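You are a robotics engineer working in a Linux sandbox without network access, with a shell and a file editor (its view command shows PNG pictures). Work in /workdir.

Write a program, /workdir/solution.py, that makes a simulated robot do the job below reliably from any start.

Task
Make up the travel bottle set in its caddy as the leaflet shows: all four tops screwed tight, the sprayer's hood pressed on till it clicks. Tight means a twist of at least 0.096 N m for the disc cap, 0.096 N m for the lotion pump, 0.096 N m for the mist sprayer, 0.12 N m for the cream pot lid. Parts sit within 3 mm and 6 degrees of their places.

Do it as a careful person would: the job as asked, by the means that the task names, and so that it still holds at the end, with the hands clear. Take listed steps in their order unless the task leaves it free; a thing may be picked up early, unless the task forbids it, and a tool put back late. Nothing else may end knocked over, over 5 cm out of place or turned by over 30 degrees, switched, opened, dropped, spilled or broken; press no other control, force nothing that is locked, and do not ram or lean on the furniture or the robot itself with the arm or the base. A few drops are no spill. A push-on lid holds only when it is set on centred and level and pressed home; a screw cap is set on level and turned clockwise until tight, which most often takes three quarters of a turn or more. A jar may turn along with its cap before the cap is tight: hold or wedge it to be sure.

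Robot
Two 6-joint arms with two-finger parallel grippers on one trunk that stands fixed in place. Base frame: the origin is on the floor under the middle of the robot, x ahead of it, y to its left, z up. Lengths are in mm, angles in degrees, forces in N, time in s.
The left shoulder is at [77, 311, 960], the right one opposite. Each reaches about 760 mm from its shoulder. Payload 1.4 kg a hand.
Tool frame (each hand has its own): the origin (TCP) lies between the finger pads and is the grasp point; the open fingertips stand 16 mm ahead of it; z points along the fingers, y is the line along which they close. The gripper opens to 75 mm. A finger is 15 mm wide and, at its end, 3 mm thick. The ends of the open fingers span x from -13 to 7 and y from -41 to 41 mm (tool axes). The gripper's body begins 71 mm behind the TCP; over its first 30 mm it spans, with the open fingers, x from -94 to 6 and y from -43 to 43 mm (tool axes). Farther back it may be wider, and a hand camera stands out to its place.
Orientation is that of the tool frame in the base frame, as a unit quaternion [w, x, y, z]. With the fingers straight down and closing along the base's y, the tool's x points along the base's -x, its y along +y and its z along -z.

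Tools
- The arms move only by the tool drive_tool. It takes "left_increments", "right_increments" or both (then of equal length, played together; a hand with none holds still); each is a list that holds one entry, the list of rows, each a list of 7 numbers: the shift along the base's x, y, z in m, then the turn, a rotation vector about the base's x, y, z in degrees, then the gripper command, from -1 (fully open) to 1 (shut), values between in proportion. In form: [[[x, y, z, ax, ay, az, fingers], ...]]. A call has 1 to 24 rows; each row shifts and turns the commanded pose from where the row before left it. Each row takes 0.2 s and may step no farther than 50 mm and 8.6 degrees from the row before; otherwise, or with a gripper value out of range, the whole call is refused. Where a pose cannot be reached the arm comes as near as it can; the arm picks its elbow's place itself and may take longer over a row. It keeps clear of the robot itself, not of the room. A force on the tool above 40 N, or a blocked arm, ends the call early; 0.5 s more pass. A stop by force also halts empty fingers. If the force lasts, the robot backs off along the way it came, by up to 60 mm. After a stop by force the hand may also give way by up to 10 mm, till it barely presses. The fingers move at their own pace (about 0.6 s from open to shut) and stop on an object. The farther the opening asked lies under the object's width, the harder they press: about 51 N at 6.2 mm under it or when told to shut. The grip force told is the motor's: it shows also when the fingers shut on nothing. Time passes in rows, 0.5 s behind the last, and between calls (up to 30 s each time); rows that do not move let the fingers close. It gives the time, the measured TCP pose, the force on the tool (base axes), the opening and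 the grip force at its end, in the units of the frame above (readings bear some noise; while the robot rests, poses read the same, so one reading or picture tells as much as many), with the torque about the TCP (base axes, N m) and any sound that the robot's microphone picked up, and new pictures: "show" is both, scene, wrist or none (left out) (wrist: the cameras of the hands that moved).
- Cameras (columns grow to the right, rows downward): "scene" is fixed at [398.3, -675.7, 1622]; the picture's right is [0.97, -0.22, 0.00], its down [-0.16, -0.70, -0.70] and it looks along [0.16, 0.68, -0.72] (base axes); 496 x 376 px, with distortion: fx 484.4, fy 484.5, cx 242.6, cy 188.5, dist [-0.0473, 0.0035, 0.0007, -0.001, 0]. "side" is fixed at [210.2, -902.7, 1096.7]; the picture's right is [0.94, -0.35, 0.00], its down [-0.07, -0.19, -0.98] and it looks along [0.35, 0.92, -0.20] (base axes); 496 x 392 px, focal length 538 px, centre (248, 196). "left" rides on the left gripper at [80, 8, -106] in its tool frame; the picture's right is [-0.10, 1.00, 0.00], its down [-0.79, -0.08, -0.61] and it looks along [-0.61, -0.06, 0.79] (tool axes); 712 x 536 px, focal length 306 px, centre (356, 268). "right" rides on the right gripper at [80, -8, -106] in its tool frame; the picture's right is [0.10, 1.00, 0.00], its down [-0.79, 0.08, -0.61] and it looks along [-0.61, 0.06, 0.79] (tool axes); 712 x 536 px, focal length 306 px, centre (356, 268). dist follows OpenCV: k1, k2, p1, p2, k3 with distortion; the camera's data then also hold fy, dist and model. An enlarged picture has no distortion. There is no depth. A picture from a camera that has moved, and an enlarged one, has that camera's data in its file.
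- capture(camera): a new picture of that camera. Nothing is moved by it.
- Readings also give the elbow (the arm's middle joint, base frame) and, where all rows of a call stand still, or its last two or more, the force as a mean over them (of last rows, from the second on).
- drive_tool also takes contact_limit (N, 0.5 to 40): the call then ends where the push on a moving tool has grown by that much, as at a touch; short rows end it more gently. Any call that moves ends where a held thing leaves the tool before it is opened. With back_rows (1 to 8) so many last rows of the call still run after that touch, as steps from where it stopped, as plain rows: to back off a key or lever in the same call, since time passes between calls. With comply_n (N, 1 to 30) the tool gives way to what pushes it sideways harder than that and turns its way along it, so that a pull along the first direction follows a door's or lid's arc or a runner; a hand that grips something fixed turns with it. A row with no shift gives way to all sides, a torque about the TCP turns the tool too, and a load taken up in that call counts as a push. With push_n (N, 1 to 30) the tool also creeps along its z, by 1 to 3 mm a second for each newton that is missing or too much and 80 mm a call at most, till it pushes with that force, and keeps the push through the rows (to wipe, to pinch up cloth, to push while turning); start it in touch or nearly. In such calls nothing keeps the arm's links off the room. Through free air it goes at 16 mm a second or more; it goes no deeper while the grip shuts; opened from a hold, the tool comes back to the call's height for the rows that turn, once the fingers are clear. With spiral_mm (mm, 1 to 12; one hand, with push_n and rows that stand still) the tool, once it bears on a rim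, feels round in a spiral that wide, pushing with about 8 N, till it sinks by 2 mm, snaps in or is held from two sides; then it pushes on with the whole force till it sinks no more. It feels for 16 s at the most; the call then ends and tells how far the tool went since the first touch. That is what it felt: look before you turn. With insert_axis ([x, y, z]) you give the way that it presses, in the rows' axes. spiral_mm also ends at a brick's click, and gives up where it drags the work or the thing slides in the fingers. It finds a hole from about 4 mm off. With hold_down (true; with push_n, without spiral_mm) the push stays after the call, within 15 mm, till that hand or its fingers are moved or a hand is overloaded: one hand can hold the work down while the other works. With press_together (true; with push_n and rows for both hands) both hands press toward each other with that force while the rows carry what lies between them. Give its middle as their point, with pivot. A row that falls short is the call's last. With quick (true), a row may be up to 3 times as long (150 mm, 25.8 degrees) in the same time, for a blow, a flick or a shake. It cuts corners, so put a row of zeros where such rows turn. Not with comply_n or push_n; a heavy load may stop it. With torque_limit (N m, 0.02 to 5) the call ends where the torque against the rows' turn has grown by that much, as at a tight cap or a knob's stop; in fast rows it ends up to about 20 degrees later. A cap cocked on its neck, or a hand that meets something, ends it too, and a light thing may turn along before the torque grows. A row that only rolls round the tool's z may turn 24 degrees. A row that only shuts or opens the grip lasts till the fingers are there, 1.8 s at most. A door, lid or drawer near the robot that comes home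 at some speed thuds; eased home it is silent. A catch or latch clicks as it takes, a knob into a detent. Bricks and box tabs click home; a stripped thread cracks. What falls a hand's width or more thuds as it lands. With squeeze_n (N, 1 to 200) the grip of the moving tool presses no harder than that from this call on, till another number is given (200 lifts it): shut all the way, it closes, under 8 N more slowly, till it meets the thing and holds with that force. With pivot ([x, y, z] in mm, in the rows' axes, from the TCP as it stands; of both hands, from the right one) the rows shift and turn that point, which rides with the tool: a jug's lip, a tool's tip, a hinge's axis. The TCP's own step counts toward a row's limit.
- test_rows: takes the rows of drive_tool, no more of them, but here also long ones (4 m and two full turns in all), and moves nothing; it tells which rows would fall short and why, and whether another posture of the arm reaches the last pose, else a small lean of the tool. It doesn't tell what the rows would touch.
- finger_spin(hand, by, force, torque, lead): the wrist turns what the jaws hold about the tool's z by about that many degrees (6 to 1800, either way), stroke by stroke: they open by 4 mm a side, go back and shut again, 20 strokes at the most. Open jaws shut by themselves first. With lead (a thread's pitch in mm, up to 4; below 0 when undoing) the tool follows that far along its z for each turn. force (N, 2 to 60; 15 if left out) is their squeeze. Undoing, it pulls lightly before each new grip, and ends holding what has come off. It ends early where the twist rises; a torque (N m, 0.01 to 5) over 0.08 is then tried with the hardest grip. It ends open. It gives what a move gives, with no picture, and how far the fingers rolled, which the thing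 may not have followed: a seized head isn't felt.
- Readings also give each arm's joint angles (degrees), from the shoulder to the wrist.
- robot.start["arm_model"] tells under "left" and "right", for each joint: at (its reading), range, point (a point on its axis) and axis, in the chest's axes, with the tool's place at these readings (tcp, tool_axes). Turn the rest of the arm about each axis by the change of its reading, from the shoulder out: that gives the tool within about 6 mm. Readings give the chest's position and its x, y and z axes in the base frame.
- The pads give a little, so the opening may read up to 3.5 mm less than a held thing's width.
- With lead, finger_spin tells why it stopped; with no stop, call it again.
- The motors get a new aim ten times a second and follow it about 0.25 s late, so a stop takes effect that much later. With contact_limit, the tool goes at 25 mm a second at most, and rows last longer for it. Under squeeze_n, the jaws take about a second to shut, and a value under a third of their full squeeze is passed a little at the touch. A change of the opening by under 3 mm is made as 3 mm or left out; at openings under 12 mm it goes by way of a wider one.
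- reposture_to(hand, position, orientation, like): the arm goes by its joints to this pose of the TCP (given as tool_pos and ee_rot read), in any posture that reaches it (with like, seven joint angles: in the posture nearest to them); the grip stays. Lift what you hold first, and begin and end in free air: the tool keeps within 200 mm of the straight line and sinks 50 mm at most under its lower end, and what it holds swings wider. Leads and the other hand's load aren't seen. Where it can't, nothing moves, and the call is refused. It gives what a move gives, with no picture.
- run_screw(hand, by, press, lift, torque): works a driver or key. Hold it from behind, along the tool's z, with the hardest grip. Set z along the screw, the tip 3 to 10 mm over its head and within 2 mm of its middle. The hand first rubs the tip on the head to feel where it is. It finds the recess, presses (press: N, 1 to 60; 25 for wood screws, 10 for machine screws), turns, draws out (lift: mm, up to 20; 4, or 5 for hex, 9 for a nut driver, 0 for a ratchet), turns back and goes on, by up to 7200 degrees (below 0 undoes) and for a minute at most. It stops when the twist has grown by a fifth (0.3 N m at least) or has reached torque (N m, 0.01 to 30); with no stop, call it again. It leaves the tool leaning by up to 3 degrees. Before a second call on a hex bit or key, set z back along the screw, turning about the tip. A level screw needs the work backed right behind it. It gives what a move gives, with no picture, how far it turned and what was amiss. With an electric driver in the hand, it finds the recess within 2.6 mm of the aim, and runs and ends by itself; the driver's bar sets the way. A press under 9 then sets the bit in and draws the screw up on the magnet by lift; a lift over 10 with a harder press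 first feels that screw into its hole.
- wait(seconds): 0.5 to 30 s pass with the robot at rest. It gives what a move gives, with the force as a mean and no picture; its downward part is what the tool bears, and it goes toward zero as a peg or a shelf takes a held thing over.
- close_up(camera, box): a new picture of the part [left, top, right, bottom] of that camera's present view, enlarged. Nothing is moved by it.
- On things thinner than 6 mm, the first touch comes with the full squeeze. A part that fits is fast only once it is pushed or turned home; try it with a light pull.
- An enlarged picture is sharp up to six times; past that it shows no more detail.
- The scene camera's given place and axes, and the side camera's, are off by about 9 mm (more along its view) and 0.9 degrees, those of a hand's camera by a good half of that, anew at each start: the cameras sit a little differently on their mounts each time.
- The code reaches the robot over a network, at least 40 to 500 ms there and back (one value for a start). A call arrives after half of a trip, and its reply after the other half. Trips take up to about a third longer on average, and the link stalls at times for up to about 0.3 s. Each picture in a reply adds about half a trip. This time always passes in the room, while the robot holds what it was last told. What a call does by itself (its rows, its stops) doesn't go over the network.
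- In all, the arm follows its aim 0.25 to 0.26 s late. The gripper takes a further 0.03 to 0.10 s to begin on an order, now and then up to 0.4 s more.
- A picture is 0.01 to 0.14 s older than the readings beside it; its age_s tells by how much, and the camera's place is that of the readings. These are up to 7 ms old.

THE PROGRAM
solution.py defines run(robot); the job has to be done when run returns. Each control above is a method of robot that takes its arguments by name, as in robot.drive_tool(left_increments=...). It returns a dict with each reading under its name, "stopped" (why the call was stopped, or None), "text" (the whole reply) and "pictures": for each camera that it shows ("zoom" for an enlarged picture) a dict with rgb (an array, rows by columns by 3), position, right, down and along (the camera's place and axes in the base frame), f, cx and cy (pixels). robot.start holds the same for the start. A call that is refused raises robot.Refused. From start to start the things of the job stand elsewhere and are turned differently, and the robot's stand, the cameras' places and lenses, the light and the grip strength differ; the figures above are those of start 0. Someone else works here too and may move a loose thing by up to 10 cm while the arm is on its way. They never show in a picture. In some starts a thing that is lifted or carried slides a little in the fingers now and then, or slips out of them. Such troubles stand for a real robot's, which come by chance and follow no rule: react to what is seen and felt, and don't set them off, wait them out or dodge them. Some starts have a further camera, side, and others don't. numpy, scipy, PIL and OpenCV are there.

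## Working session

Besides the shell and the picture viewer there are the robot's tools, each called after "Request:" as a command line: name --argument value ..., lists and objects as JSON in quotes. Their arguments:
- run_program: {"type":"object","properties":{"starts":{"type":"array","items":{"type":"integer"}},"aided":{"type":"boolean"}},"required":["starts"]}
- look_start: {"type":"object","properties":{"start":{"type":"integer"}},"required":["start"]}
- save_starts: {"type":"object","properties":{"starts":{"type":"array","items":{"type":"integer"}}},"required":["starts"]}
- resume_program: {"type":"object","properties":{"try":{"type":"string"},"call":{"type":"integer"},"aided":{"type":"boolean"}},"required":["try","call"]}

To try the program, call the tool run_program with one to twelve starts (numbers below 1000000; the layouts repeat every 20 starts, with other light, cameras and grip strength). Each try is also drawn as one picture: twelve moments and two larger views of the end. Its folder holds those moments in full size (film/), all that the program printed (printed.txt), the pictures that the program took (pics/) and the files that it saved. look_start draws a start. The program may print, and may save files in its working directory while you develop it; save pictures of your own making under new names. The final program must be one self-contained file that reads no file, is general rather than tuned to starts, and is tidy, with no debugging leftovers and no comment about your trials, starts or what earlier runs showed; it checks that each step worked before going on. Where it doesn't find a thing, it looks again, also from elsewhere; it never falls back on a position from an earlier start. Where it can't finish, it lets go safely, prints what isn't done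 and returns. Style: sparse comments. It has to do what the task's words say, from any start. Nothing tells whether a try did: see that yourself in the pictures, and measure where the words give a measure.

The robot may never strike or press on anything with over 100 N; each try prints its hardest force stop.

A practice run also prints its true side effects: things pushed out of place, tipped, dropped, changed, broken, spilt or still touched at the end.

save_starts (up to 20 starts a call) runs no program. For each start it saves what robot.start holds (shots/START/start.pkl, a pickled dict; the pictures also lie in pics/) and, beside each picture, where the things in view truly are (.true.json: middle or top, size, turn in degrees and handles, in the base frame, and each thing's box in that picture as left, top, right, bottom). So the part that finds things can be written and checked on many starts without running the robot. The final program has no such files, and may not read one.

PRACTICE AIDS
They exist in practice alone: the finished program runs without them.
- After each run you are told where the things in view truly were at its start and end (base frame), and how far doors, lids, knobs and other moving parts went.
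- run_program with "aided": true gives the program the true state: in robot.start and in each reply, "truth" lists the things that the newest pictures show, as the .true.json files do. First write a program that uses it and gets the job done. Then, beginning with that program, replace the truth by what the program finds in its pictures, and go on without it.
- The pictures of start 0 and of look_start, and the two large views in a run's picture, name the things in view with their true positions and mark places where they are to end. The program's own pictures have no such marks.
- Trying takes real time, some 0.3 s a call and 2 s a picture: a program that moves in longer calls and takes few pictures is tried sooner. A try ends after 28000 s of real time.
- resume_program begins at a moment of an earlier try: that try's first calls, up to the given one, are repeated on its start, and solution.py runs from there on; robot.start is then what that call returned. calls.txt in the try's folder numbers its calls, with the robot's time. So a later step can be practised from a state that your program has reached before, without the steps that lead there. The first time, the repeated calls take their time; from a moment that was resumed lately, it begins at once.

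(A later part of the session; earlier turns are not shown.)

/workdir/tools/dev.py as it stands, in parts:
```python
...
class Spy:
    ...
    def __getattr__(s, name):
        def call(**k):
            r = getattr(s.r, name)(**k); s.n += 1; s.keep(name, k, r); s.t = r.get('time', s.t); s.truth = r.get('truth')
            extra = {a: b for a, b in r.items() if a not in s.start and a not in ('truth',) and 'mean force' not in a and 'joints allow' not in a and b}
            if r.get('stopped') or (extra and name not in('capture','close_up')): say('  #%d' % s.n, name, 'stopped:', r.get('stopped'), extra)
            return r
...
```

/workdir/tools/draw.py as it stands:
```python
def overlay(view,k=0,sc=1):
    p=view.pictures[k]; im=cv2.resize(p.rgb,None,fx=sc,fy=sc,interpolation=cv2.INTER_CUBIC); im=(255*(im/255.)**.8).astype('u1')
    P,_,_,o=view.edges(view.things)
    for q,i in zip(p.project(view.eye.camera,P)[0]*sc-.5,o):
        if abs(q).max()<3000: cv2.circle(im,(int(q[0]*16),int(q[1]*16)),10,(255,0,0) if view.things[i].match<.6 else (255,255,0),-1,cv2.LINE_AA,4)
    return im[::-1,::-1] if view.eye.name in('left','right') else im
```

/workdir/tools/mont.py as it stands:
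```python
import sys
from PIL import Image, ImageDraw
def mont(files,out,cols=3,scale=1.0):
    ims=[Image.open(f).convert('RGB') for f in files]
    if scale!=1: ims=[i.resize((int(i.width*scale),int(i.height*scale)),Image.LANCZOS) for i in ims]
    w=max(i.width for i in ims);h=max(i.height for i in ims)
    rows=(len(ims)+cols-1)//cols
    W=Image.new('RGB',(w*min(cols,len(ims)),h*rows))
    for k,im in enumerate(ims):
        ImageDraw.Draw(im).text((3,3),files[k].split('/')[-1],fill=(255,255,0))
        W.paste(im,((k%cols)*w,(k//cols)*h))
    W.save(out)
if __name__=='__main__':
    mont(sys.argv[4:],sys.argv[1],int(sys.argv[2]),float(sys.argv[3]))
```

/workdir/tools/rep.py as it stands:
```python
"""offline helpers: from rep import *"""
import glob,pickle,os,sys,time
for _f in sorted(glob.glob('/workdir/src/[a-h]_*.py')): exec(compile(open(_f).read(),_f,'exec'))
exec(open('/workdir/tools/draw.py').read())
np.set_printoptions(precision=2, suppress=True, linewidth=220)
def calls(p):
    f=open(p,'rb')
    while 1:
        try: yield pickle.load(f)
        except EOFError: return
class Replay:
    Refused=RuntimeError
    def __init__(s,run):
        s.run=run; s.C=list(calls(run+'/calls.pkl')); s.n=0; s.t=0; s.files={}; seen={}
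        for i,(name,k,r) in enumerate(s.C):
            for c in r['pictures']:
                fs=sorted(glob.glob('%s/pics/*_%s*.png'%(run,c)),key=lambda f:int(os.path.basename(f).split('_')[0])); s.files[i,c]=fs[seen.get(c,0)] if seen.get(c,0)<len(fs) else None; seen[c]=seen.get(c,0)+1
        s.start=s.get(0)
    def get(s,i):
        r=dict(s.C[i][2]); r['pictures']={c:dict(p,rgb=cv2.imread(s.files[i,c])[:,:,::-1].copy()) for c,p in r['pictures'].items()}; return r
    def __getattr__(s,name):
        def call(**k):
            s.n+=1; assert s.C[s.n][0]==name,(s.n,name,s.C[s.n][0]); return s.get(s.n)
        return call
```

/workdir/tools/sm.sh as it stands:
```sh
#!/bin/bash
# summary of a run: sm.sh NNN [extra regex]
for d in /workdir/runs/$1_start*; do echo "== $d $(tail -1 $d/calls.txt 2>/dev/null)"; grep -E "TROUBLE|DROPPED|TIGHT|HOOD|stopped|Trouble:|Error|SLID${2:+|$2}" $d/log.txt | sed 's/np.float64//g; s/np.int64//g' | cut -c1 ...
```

```bash
cd /workdir; tools/sm.sh 016 "PLAN|landed|SWING|PRESS"
```

```text
== /workdir/runs/016_start0 420 629.2 s capture
PLAN green left ((0.0841223259478312), 50) caddy (0, 96.0, 6.0)
   landed green -0.4
PLAN orange left ((0.12207995921884418), 50) caddy (0, 32.0, 6.0)
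   landed orange 0.4
PLAN blue left ((-0.49163161720165505), 50) caddy (0, -32.0, 6.0)
   landed blue 0.5
PLAN pot left ((-0.29593246104709436), 50) caddy (0, -98.0, 6.0)
   landed pot 1.1
PLAN pot left ((-0.5445735522858968), 50) caddy (0, -98.0, 6.0)
   landed pot 4.9
   landed pot 0.0
PLAN sprayer right ((0), 62) blue (0, 0, 82.8)
   landed sprayer 14.3
   landed sprayer -0.8
SWING left 50 -64 24
TIGHT sprayer True 590.0 height 77.8 caddy [649.24 105.62 724.71] -1.4423780172028
PLAN hood right ((0), 56) sprayer (0, 0, 20.0)
TROUBLE hood the caddy is not where it was
    arm = self.bring(hood, Spot(sprayer, (0, 0, HOOD_START), 36 - HOOD_START))
<run_path>.Trouble: the caddy is not where it was
== /workdir/runs/016_start1 124 210.6 s capture
PLAN green left ((0.34176835156129926), 50) caddy (0, 96.0, 6.0)
   landed green 0.3
PLAN orange left ((-0.4330856256297366), 50) caddy (0, 32.0, 6.0)
   landed orange 0.3
PLAN blue left ((-0.4256381311111923), 50) caddy (0, -32.0, 6.0)
TROUBLE blue the caddy is not where it was
<run_path>.Trouble: the caddy is not where it was
== /workdir/runs/016_start3 443 638.2 s capture
PLAN green left ((0.7798854137241378), 50) caddy (0, 96.0, 6.0)
   landed green 0.2
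PLAN orange left ((0.10560197941420313), 50) caddy (0, 32.0, 6.0)
   landed orange 0.3
PLAN blue left ((-0.23229963380434526), 50) caddy (0, -32.0, 6.0)
   landed blue -0.3
PLAN pot left ((0.0801499441536393), 56) caddy (0, -98.0, 6.0)
   landed pot -0.5
PLAN sprayer right ((0), 70) blue (0, 0, 82.8)
   landed sprayer -0.7
SWING left 56 -68 28
TIGHT sprayer True 735.0 height 76.9 caddy [654.09  83.79 744.72] 0.4424415928371114
PLAN hood right ((0), 50) board [-60.  25.   0.]
   landed hood 1.1
PLAN hood left ((0), 50) sprayer (0, 0, 20.0)
   landed hood -3.4
HOOD [ 1.31 -1.07 17.75] 1.2390157995588462
PRESS left [(-24), 44]
  #405 drive_tool stopped: stopped in row 1 (left hand): the arm was blocked (hand on something outside); the commanded pose is now the measured one {'stops so far': 1, 'stopped in row 1 (le
   press 12 [ 5.19 -0.96  2.08 -0.35 -1.35  0.27] [ 0.2 -0.5  0.7] stopped in row 1 (left hand): the arm was blocked (hand on something outside); the commanded pose is now the measured one 0
stopped in row 1 (left hand): the arm was blocked (hand on something outside); the commanded pose is now the measured one
  #406 drive_tool stopped: None {'stops so far': 1}
  #407 drive_tool stopped: None {'stops so far': 1}
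  #408 drive_tool stopped: None {'stops so far': 1}
HOOD False [-0.17  0.19 18.39] 0.07781152745342444
PLAN lid left ((0), 50) pot (0, 0, 45)
  #410 drive_tool stopped: None {'stops so far': 1}
  #411 drive_tool stopped: None {'stops so far': 1}
  #413 drive_tool stopped: None {'stops so far': 1}
TROUBLE lid the lid is not where it was
  #415 drive_tool stopped: None {'stops so far': 1}
  #416 drive_tool stopped: None {'stops so far': 1}
  #417 drive_tool stopped: None {'stops so far': 1}
  #419 drive_tool stopped: None {'stops so far': 1}
  #421 drive_tool stopped: None {'stops so far': 1}
  #423 drive_tool stopped: None {'stops so far': 1}
  #424 drive_tool stopped: None {'stops so far': 1}
  #426 drive_tool stopped: None {'stops so far': 1}
  #428 drive_tool stopped: None {'stops so far': 1}
PLAN lid right ((0), 50) pot (0, 0, 45)
  #430 drive_tool stopped: None {'stops so far': 1}
  #431 drive_tool stopped: None {'stops so far': 1}
  #433 drive_tool stopped: None {'stops so far': 1}
  #435 drive_tool stopped: None {'stops so far': 1}
  #436 drive_tool stopped: None {'stops so far': 1}
  #437 drive_tool stopped: None {'stops so far': 1}
  #438 drive_tool stopped: None {'stops so far': 1}
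  #440 drive_tool stopped: None {'stops so far': 1}
  #442 drive_tool stopped: None {'stops so far': 1}
TROUBLE lid the caddy is not where it was
<run_path>.Trouble: the caddy is not where it was
== /workdir/runs/016_start5 376 606.5 s capture
PLAN green left ((0.857960521917434), 50) caddy (0, 96.0, 6.0)
   landed green 0.3
PLAN orange left ((0.6617630964069505), 50) caddy (0, 32.0, 6.0)
   landed orange -0.7
PLAN blue left ((0.6461433939109895), 50) caddy (0, -32.0, 6.0)
   landed blue -0.8
PLAN pot left ((0.6327283173274694), 50) caddy (0, -98.0, 6.0)
   landed pot -0.4
PLAN sprayer right ((0), 62) blue (0, 0, 82.8)
   landed sprayer -1.1
SWING left 56 -72 32
TIGHT sprayer True 737.5 height 76.9 caddy [627.3  114.56 778.5 ] -1.370576006525714
PLAN hood right ((0), 50) board [-60.  25.   0.]
   landed hood 0.6
PLAN hood left ((0), 50) sprayer (0, 0, 20.0)
TROUBLE hood the sprayer is not where it was
    arm = self.bring(hood, Spot(sprayer, (0, 0, HOOD_START), 36 - HOOD_START))
<run_path>.Trouble: the sprayer is not where it was
== /workdir/runs/016_start6 24 44.3 s capture
<run_path>.Trouble: the disc was not found
== /workdir/runs/016_start7 483 759.7 s capture
PLAN green left ((-0.34056347596445136), 50) caddy (0, 96.0, 6.0)
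   landed green -0.5
PLAN orange left ((-0.04167993516712443), 50) caddy (0, 32.0, 6.0)
   landed orange 0.6
PLAN blue left ((-0.46808827490043114), 50) caddy (0, -32.0, 6.0)
   landed blue 0.8
PLAN pot left ((-0.4344631878063794), 56) caddy (0, -98.0, 6.0)
   landed pot 1.0
PLAN sprayer right ((0), 62) blue (0, 0, 82.8)
   landed sprayer 1.4
SWING left 56 -68 28
TIGHT sprayer True 735.0 height 76.9 caddy [647.14 107.27 767.93] -0.8651361760637136
PLAN hood right ((0), 50) board [-60.  25.   0.]
   landed hood -0.4
PLAN hood left ((0), 50) sprayer (0, 0, 20.0)
   landed hood -1.1
HOOD [ 0.21  0.06 18.44] 0.07710257818255815
PRESS left [(-24), 44]
  #402 drive_tool stopped: stopped in row 1 (left hand): the arm was blocked (hand on something outside); the commanded pose is now the measured one {'stops so far': 1, 'stopped in row 1 (le
   press 12 [ 6.2  -2.68  2.74 -0.87 -2.21 -0.13] [-1.2  0.2 -0.3] stopped in row 1 (left hand): the arm was blocked (hand on something outside); the commanded pose is now the measured one 0
stopped in row 1 (left hand): the arm was blocked (hand on something outside); the commanded pose is now the measured one
  #403 drive_tool stopped: None {'stops so far': 1}
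  #404 drive_tool stopped: None {'stops so far': 1}
  #405 drive_tool stopped: None {'stops so far': 1}
HOOD False [-0.17  0.06 18.31] 0.25124950870558294
PLAN lid left ((-8), 50) pot (0, 0, 45)
  #407 drive_tool stopped: None {'stops so far': 1}
  #408 drive_tool stopped: None {'stops so far': 1}
  #410 drive_tool stopped: None {'stops so far': 1}
  #412 drive_tool stopped: None {'stops so far': 1}
  #413 drive_tool stopped: None {'stops so far': 1}
  #414 drive_tool stopped: None {'stops so far': 1}
  #415 drive_tool stopped: None {'stops so far': 1}
  #416 drive_tool stopped: None {'stops so far': 1}
  #417 drive_tool stopped: None {'stops so far': 1}
  #418 drive_tool stopped: None {'stops so far': 1}
  #420 drive_tool stopped: None {'stops so far': 1}
  #422 drive_tool stopped: None {'stops so far': 1}
  #424 drive_tool stopped: None {'stops so far': 1}
  #425 drive_tool stopped: None {'stops so far': 1}
  #426 drive_tool stopped: None {'stops so far': 1}
  #427 drive_tool stopped: None {'stops so far': 1}
  #429 drive_tool stopped: None {'stops so far': 1}
  #431 drive_tool stopped: None {'stops so far': 1}
  #432 drive_tool stopped: None {'stops so far': 1}
  #433 drive_tool stopped: None {'stops so far': 1}
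  #434 drive_tool stopped: None {'stops so far': 1}
  #435 drive_tool stopped: None {'stops so far': 1}
  #436 drive_tool stopped: None {'stops so far': 1}
  #438 drive_tool stopped: None {'stops so far': 1}
  #439 drive_tool stopped: None {'stops so far': 1}
  #440 drive_tool stopped: None {'stops so far': 1}
  #441 drive_tool stopped: None {'stops so far': 1}
  #442 drive_tool stopped: None {'stops so far': 1}
  #443 drive_tool stopped: None {'stops so far': 1}
  #444 drive_tool stopped: None {'stops so far': 1}
  #445 drive_tool stopped: None {'stops so far': 1}
  #446 drive_tool stopped: None {'stops so far': 1}
  #447 drive_tool stopped: None {'stops so far': 1}
  #448 drive_tool stopped: None {'stops so far': 1}
  #449 drive_tool stopped: None {'stops so far': 1}
   landed lid -8.3
  #450 drive_tool stopped: None {'stops so far': 1}
  #451 drive_tool stopped: None {'stops so far': 1}
  #452 drive_tool stopped: None {'stops so far': 1}
TROUBLE lid the lid is not where it was
  #454 drive_tool stopped: None {'stops so far': 1}
  #455 drive_tool stopped: None {'stops so far': 1}
  #456 drive_tool stopped: None {'stops so far': 1}
  #458 drive_tool stopped: None {'stops so far': 1}
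  #460 drive_tool stopped: None {'stops so far': 1}
  #462 drive_tool stopped: None {'stops so far': 1}
  #463 drive_tool stopped: None {'stops so far': 1}
  #465 drive_tool stopped: None {'stops so far': 1}
  #467 drive_tool stopped: None {'stops so far': 1}
PLAN lid left ((0), 50) pot (0, 0, 45)
  #469 drive_tool stopped: None {'stops so far': 1}
  #470 drive_tool stopped: None {'stops so far': 1}
  #471 drive_tool stopped: None {'stops so far': 1}
  #473 drive_tool stopped: None {'stops so far': 1}
  #475 drive_tool stopped: None {'stops so far': 1}
  #476 drive_tool stopped: None {'stops so far': 1}
  #477 drive_tool stopped: None {'stops so far': 1}
  #478 drive_tool stopped: None {'stops so far': 1}
  #480 drive_tool stopped: None {'stops so far': 1}
  #482 drive_tool stopped: None {'stops so far': 1}
TROUBLE lid the caddy is not where it was
<run_path>.Trouble: the caddy is not where it was
```

```bash
cd /workdir && sed -i "s/a not in ('truth',)/a not in ('truth','stops so far','taken')/" tools/dev.py && sed -i 's/|stopped|/|stopped: [a-z]|/' tools/sm.sh && sed -n '/PLAN lid/,$p' runs/016_start7/log.txt | grep -v "stops so far" | grep -v "^  *File\|^    [a-z~]" | cut -c1-220 | head -60; cd runs/016_start7/ov;  python ../../../tools/mont.py /tmp/m.png 3 0.8 $(ls | awk -F. '$1>406 && $1<456' | head -9)
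```

```text
PLAN lid left (np.int64(-8), 50) pot (0, 0, 45)
#409 t=642 look left innov [ 1.7   0.43 -0.86  0.18  0.06 -0.01] board:0.98/91 lid:0.68/185[ 2.6  2.1  0.  -0.   0.   0. ] 1.3s
      lid est-true [ 5.4 -0.   0.1] lean 0.0/0 yaw -1/-90.0 [748.0, 764.0]
      share lid 0.73 0.69 match 0.68
#411 t=645 look left innov [ 0.38 -0.14  0.48 -0.06 -0.02 -0.03] board:0.25/60 lid:0.59/183[ 2.9 -0.1  0.   0.   0.  -0. ] 1.4s
      lid est-true [ 8.2 -0.1  0.1] lean 0.0/0 yaw -1/-90.0 [748.0, 764.0]
      share lid 0.54 0.41 match 0.59
#419 t=655 look left innov [ 0.36 -0.12  0.05 -0.04 -0.01 -0.  ] board:0.92/60 lid:0.31/134 1.2s
#421 t=656 look left innov [-0.2   0.3  -1.04  0.07  0.03 -0.01] board:0.89/64 lid:0.23/137[-0.2  0.3 -1.1  0.1  0.  -0. ] 1.8s
      lid est-true [ 8.  -0.1 -0.3] lean 0.3/0 yaw -1/-90.0 [761.0, 778.0]
      hold lid match 0.23 -> 0.49 [-9.86  1.23 15.61  0.76 -8.53  0.09] (np.float64(0.6401240595098752), np.float64(0.8970456906699142))
#423 t=662 look left innov [ 0.07 -0.07  0.21 -0.    0.01  0.02] board:1.00/23 caddy:0.94/346[-0.7 -0.4 -0.   0.   0.  -0.3] pot:0.79/244[-1.4 -0.3  0.   0.   0.   0.1] lid:0.56/149[ 0.1 -0.1  0.2  0.   0.   0. ] 0.9s
      caddy est-true [ 0.3 -0.2 -0.1] lean 0.1/0 yaw -1/-91.0 [748.0, 782.0]
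      pot est-true [-0.2 -0.6  0.3] lean 0.1/0 yaw -1/-91.0 [754.0, 805.0]
      lid est-true [23.6 -6.8 -7. ] lean 1.4/9 yaw -13/-101.0 [819.0, 844.0]
      share caddy 0.68 0.32 match 0.94
      share pot 0.82 0.36 match 0.79
      hold lid match 0.56 -> 0.61 [-0.12 -0.35  0.42 -1.79 -0.56  0.39] (np.float64(0.6694347207112001), np.float64(0.5961594901093926))
#428 t=667 look left innov [-0.3  -0.32 -0.69  0.01  0.08 -0.01] board:1.00/23 caddy:0.94/357[ 0.3  1.2  0.  -0.   0.   0.2] pot:0.76/158[ 0.4  1.1  0.   0.  -0.   0. ] lid:0.33/149[-0.3 -0.3 -0.7  0.   0.1 -0. ] 1.2s
      caddy est-true [ 0.6  0.8 -0.1] lean 0.1/0 yaw -0/-91.0 [748.0, 782.0]
      pot est-true [0.4 0.3 0.4] lean 0.1/0 yaw -1/-91.0 [754.0, 805.0]
      lid est-true [23.7 -5.1 -6.1] lean 0.3/7 yaw -13/-99.0 [813.0, 836.0]
      share caddy 0.68 0.36 match 0.94
      share pot 0.78 0.20 match 0.76
      hold lid match 0.33 -> 0.54 [-5.52  0.07  9.29 -3.16 -4.78  1.37] (np.float64(0.7499013384121953), np.float64(0.6948985672954247))
#430 t=671 look left innov [ 0.9  -0.05 -0.37 -0.06 -0.04 -0.05] board:0.91/76 lid:0.52/147[ 0.9 -0.1 -0.3 -0.1 -0.  -0. ] 1.0s
      lid est-true [ 34.2   5.8 -12.7] lean 1.7/13 yaw 15/-73.0 [765.0, 793.0]
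      hold lid match 0.52 -> 0.52 [-2.11  0.3   2.71  3.06 -0.93 -1.81] (np.float64(0.7585406985416748), np.float64(0.9714431189567956))
#437 t=678 look left innov [0.15 0.22 0.13 0.04 0.03 0.  ] board:0.79/72 lid:0.51/147[0.1 0.3 0.1 0.  0.  0. ] 1.0s
      lid est-true [ 34.4   5.7 -12.7] lean 1.4/13 yaw 15/-73.0 [758.0, 785.0]
      hold lid match 0.51 -> 0.55 [-12.04  -0.54  20.62   1.01 -46.8   -3.24] (np.float64(1.1454414392644983), np.float64(0.8101562527828021))
      sink -4.8 aim -3.2 [-0.87 -0.96 -0.   -1.21  0.52 -0.38] 0
      sink -8.0 aim -7.2 [-0.41 -2.05 -0.   -1.5   0.09 -0.38] 0
      sink -8.4 aim -11.2 [-0.3  -2.05 -0.   -1.45 -0.02 -0.49] 0
      sink -8.9 aim -15.2 [ 0.07 -1.41 -0.   -1.27 -0.11 -0.32] 0
      sink -9.6 aim -8.9 [-0.24 -1.34 -0.   -1.26 -0.01 -0.36] 3
   landed lid -8.3
#453 t=696 look left innov [ 0.26  0.01 -0.03 -0.04  0.05 -0.08] board:0.93/102 lid:0.24/185[ 0.1 -0.3  0.   0.   0.  -0. ] 1.2s
      lid est-true [36.2  1.9  0.1] lean 0.0/0 yaw 14/-74.0 [748.0, 764.0]
      share lid 0.88 -0.01 match 0.24
TROUBLE lid the lid is not where it was
#457 t=703 look left innov [-0.18  0.78  0.67 -0.    0.02  0.18] board:1.00/198 lid:0.11/186 0.9s
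#459 t=706 look left innov [-0.62 -0.11 -0.15  0.08  0.07 -0.05] board:1.00/135 lid:0.09/185 0.9s
#461 t=708 look left innov [-0.23 -0.47  0.16 -0.03 -0.07 -0.07] board:1.00/89 lid:0.10/186 0.9s
#464 t=717 look right innov [ 0.33  0.53 -0.1  -0.08 -0.02 -0.02] board:0.93/193 lid:0.22/176 1.1s
#466 t=720 look right innov [-1.01  0.34  0.72  0.15  0.13  0.01] board:0.73/116 lid:0.19/186 1.0s
#468 t=722 look right innov [-0.14 -0.72  0.74  0.12 -0.16  0.04] board:0.99/87 lid:0.22/186 1.0s
      review caddy 5.72 0.33
      review block 5.21 0.76
      review disc 5.97 0.72
      review lid 6.90 -0.82
      review pump 2.68 0.54
PLAN lid left (np.int64(0), 50) pot (0, 0, 45)
#472 t=743 look left innov [ 0.67 -0.04  0.38 -0.03  0.03 -0.01] board:0.97/116 green:0.48/181 orange:0.32/19 blue:0.59/110 pot:0.51/227 lid:0.60/185[ 4.8 -0.8  0.  -0.   0.  -0. ] hood:0.44/123 sprayer:0.57/111 1.2s
      lid est-true [ 4.1 -0.1  0.1] lean 0.0/0 yaw -2/-74.0 [748.0, 764.0]
      share lid 0.72 0.77 match 0.60
#474 t=746 look left innov [-0.15 -0.04 -0.11 -0.07  0.1  -0.02] board:0.98/63 caddy:0.59/440 green:0.57/104 orange:0.00/3 blue:0.37/106 lid:0.53/184[-3.6  0.2 -0.  -0.  -0.   0. ] sprayer:0.45/103 1.2s
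      lid est-true [0.5 0.1 0.1] lean 0.0/0 yaw -2/-74.0 [748.0, 764.0]
      share lid 0.53 0.40 match 0.53
#479 t=753 look left innov [ 0.21  0.18  0.03  0.03 -0.02  0.03] board:0.96/67 caddy:0.52/415 green:0.55/173 orange:0.56/34 blue:0.45/69 lid:0.59/141 sprayer:0.36/56 1.0s
```

View /tmp/m.png

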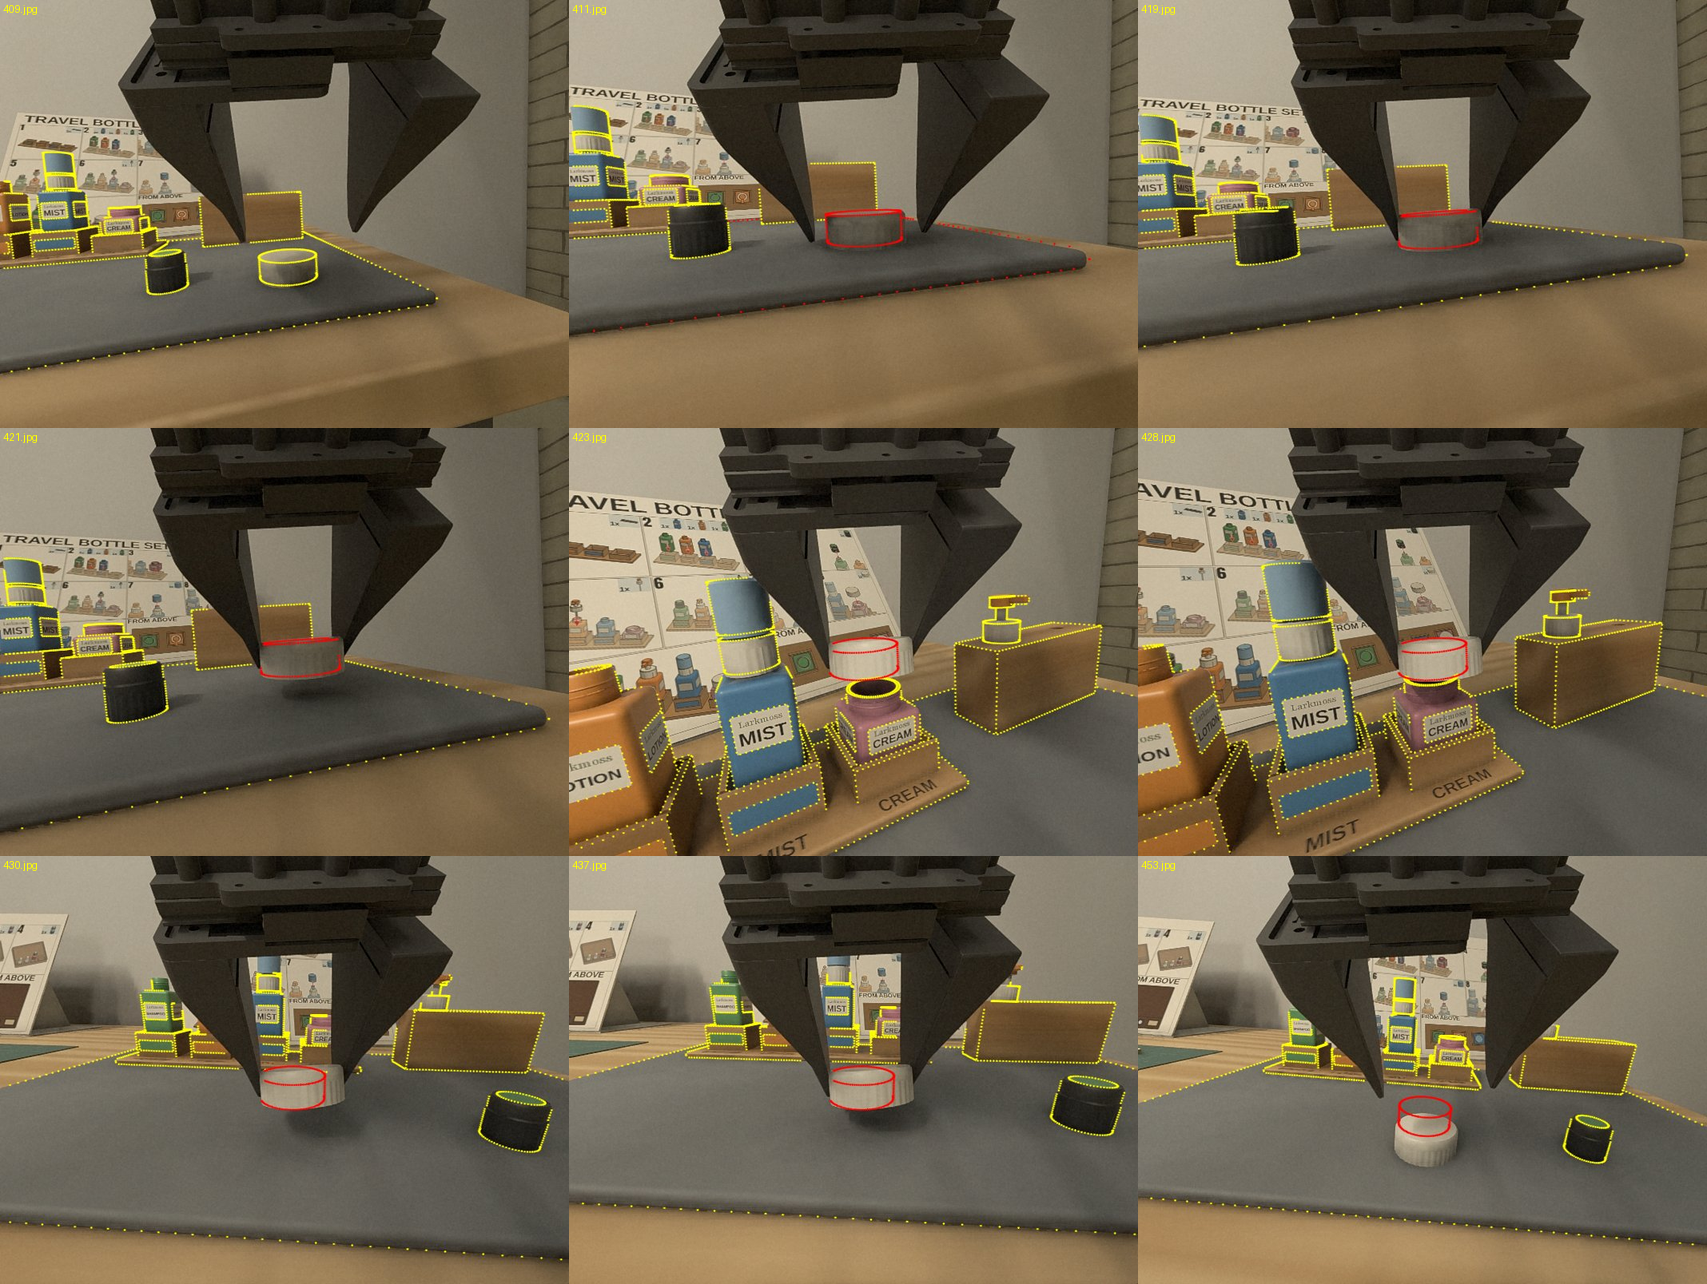

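```bash
cd /workdir && wc -l src/*.py tools/*.py && ls runs
```

```text
   225 src/a_geo.py
   151 src/b_models.py
   392 src/c_vision.py
   202 src/d_arm.py
   152 src/e_scene.py
   120 src/f_motion.py
   249 src/g_handle.py
   160 src/h_job.py
    33 tools/base0.py
    92 tools/boot.py
    22 tools/cols.py
    60 tools/dev.py
    45 tools/dims.py
     7 tools/dims2.py
     6 tools/draw.py
    49 tools/errm.py
    20 tools/fik.py
    27 tools/fing0.py
    35 tools/fing1.py
    29 tools/fit0.py
    22 tools/fit6.py
    34 tools/kin.py
    27 tools/lag.py
    29 tools/lag2.py
    14 tools/mont.py
    24 tools/rep.py
    50 tools/shapes_p.py
     7 tools/showdims.py
    30 tools/t_boot.py
    32 tools/x1.py
    26 tools/x2.py
    18 tools/x3.py
    33 tools/x4.py
    29 tools/x5.py
    25 tools/x6.py
    26 tools/x7.py
     9 tools/x8.py
  2511 total
002_start0
003_start1
004_start0
005_start1
006_start0
006_start1
006_start15
006_start16
006_start2
006_start5
006_start8
006_start9
007_start2
008_start0
008_start1
009_start0
009_start1
009_start2
010_start0
010_start1
010_start2
010_start3
011_start2
011_start3
011_start4
012_start2
013_start2
014_start2
015_start2
015_start4
016_start0
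016_start1
016_start3
016_start5
016_start6
016_start7
```

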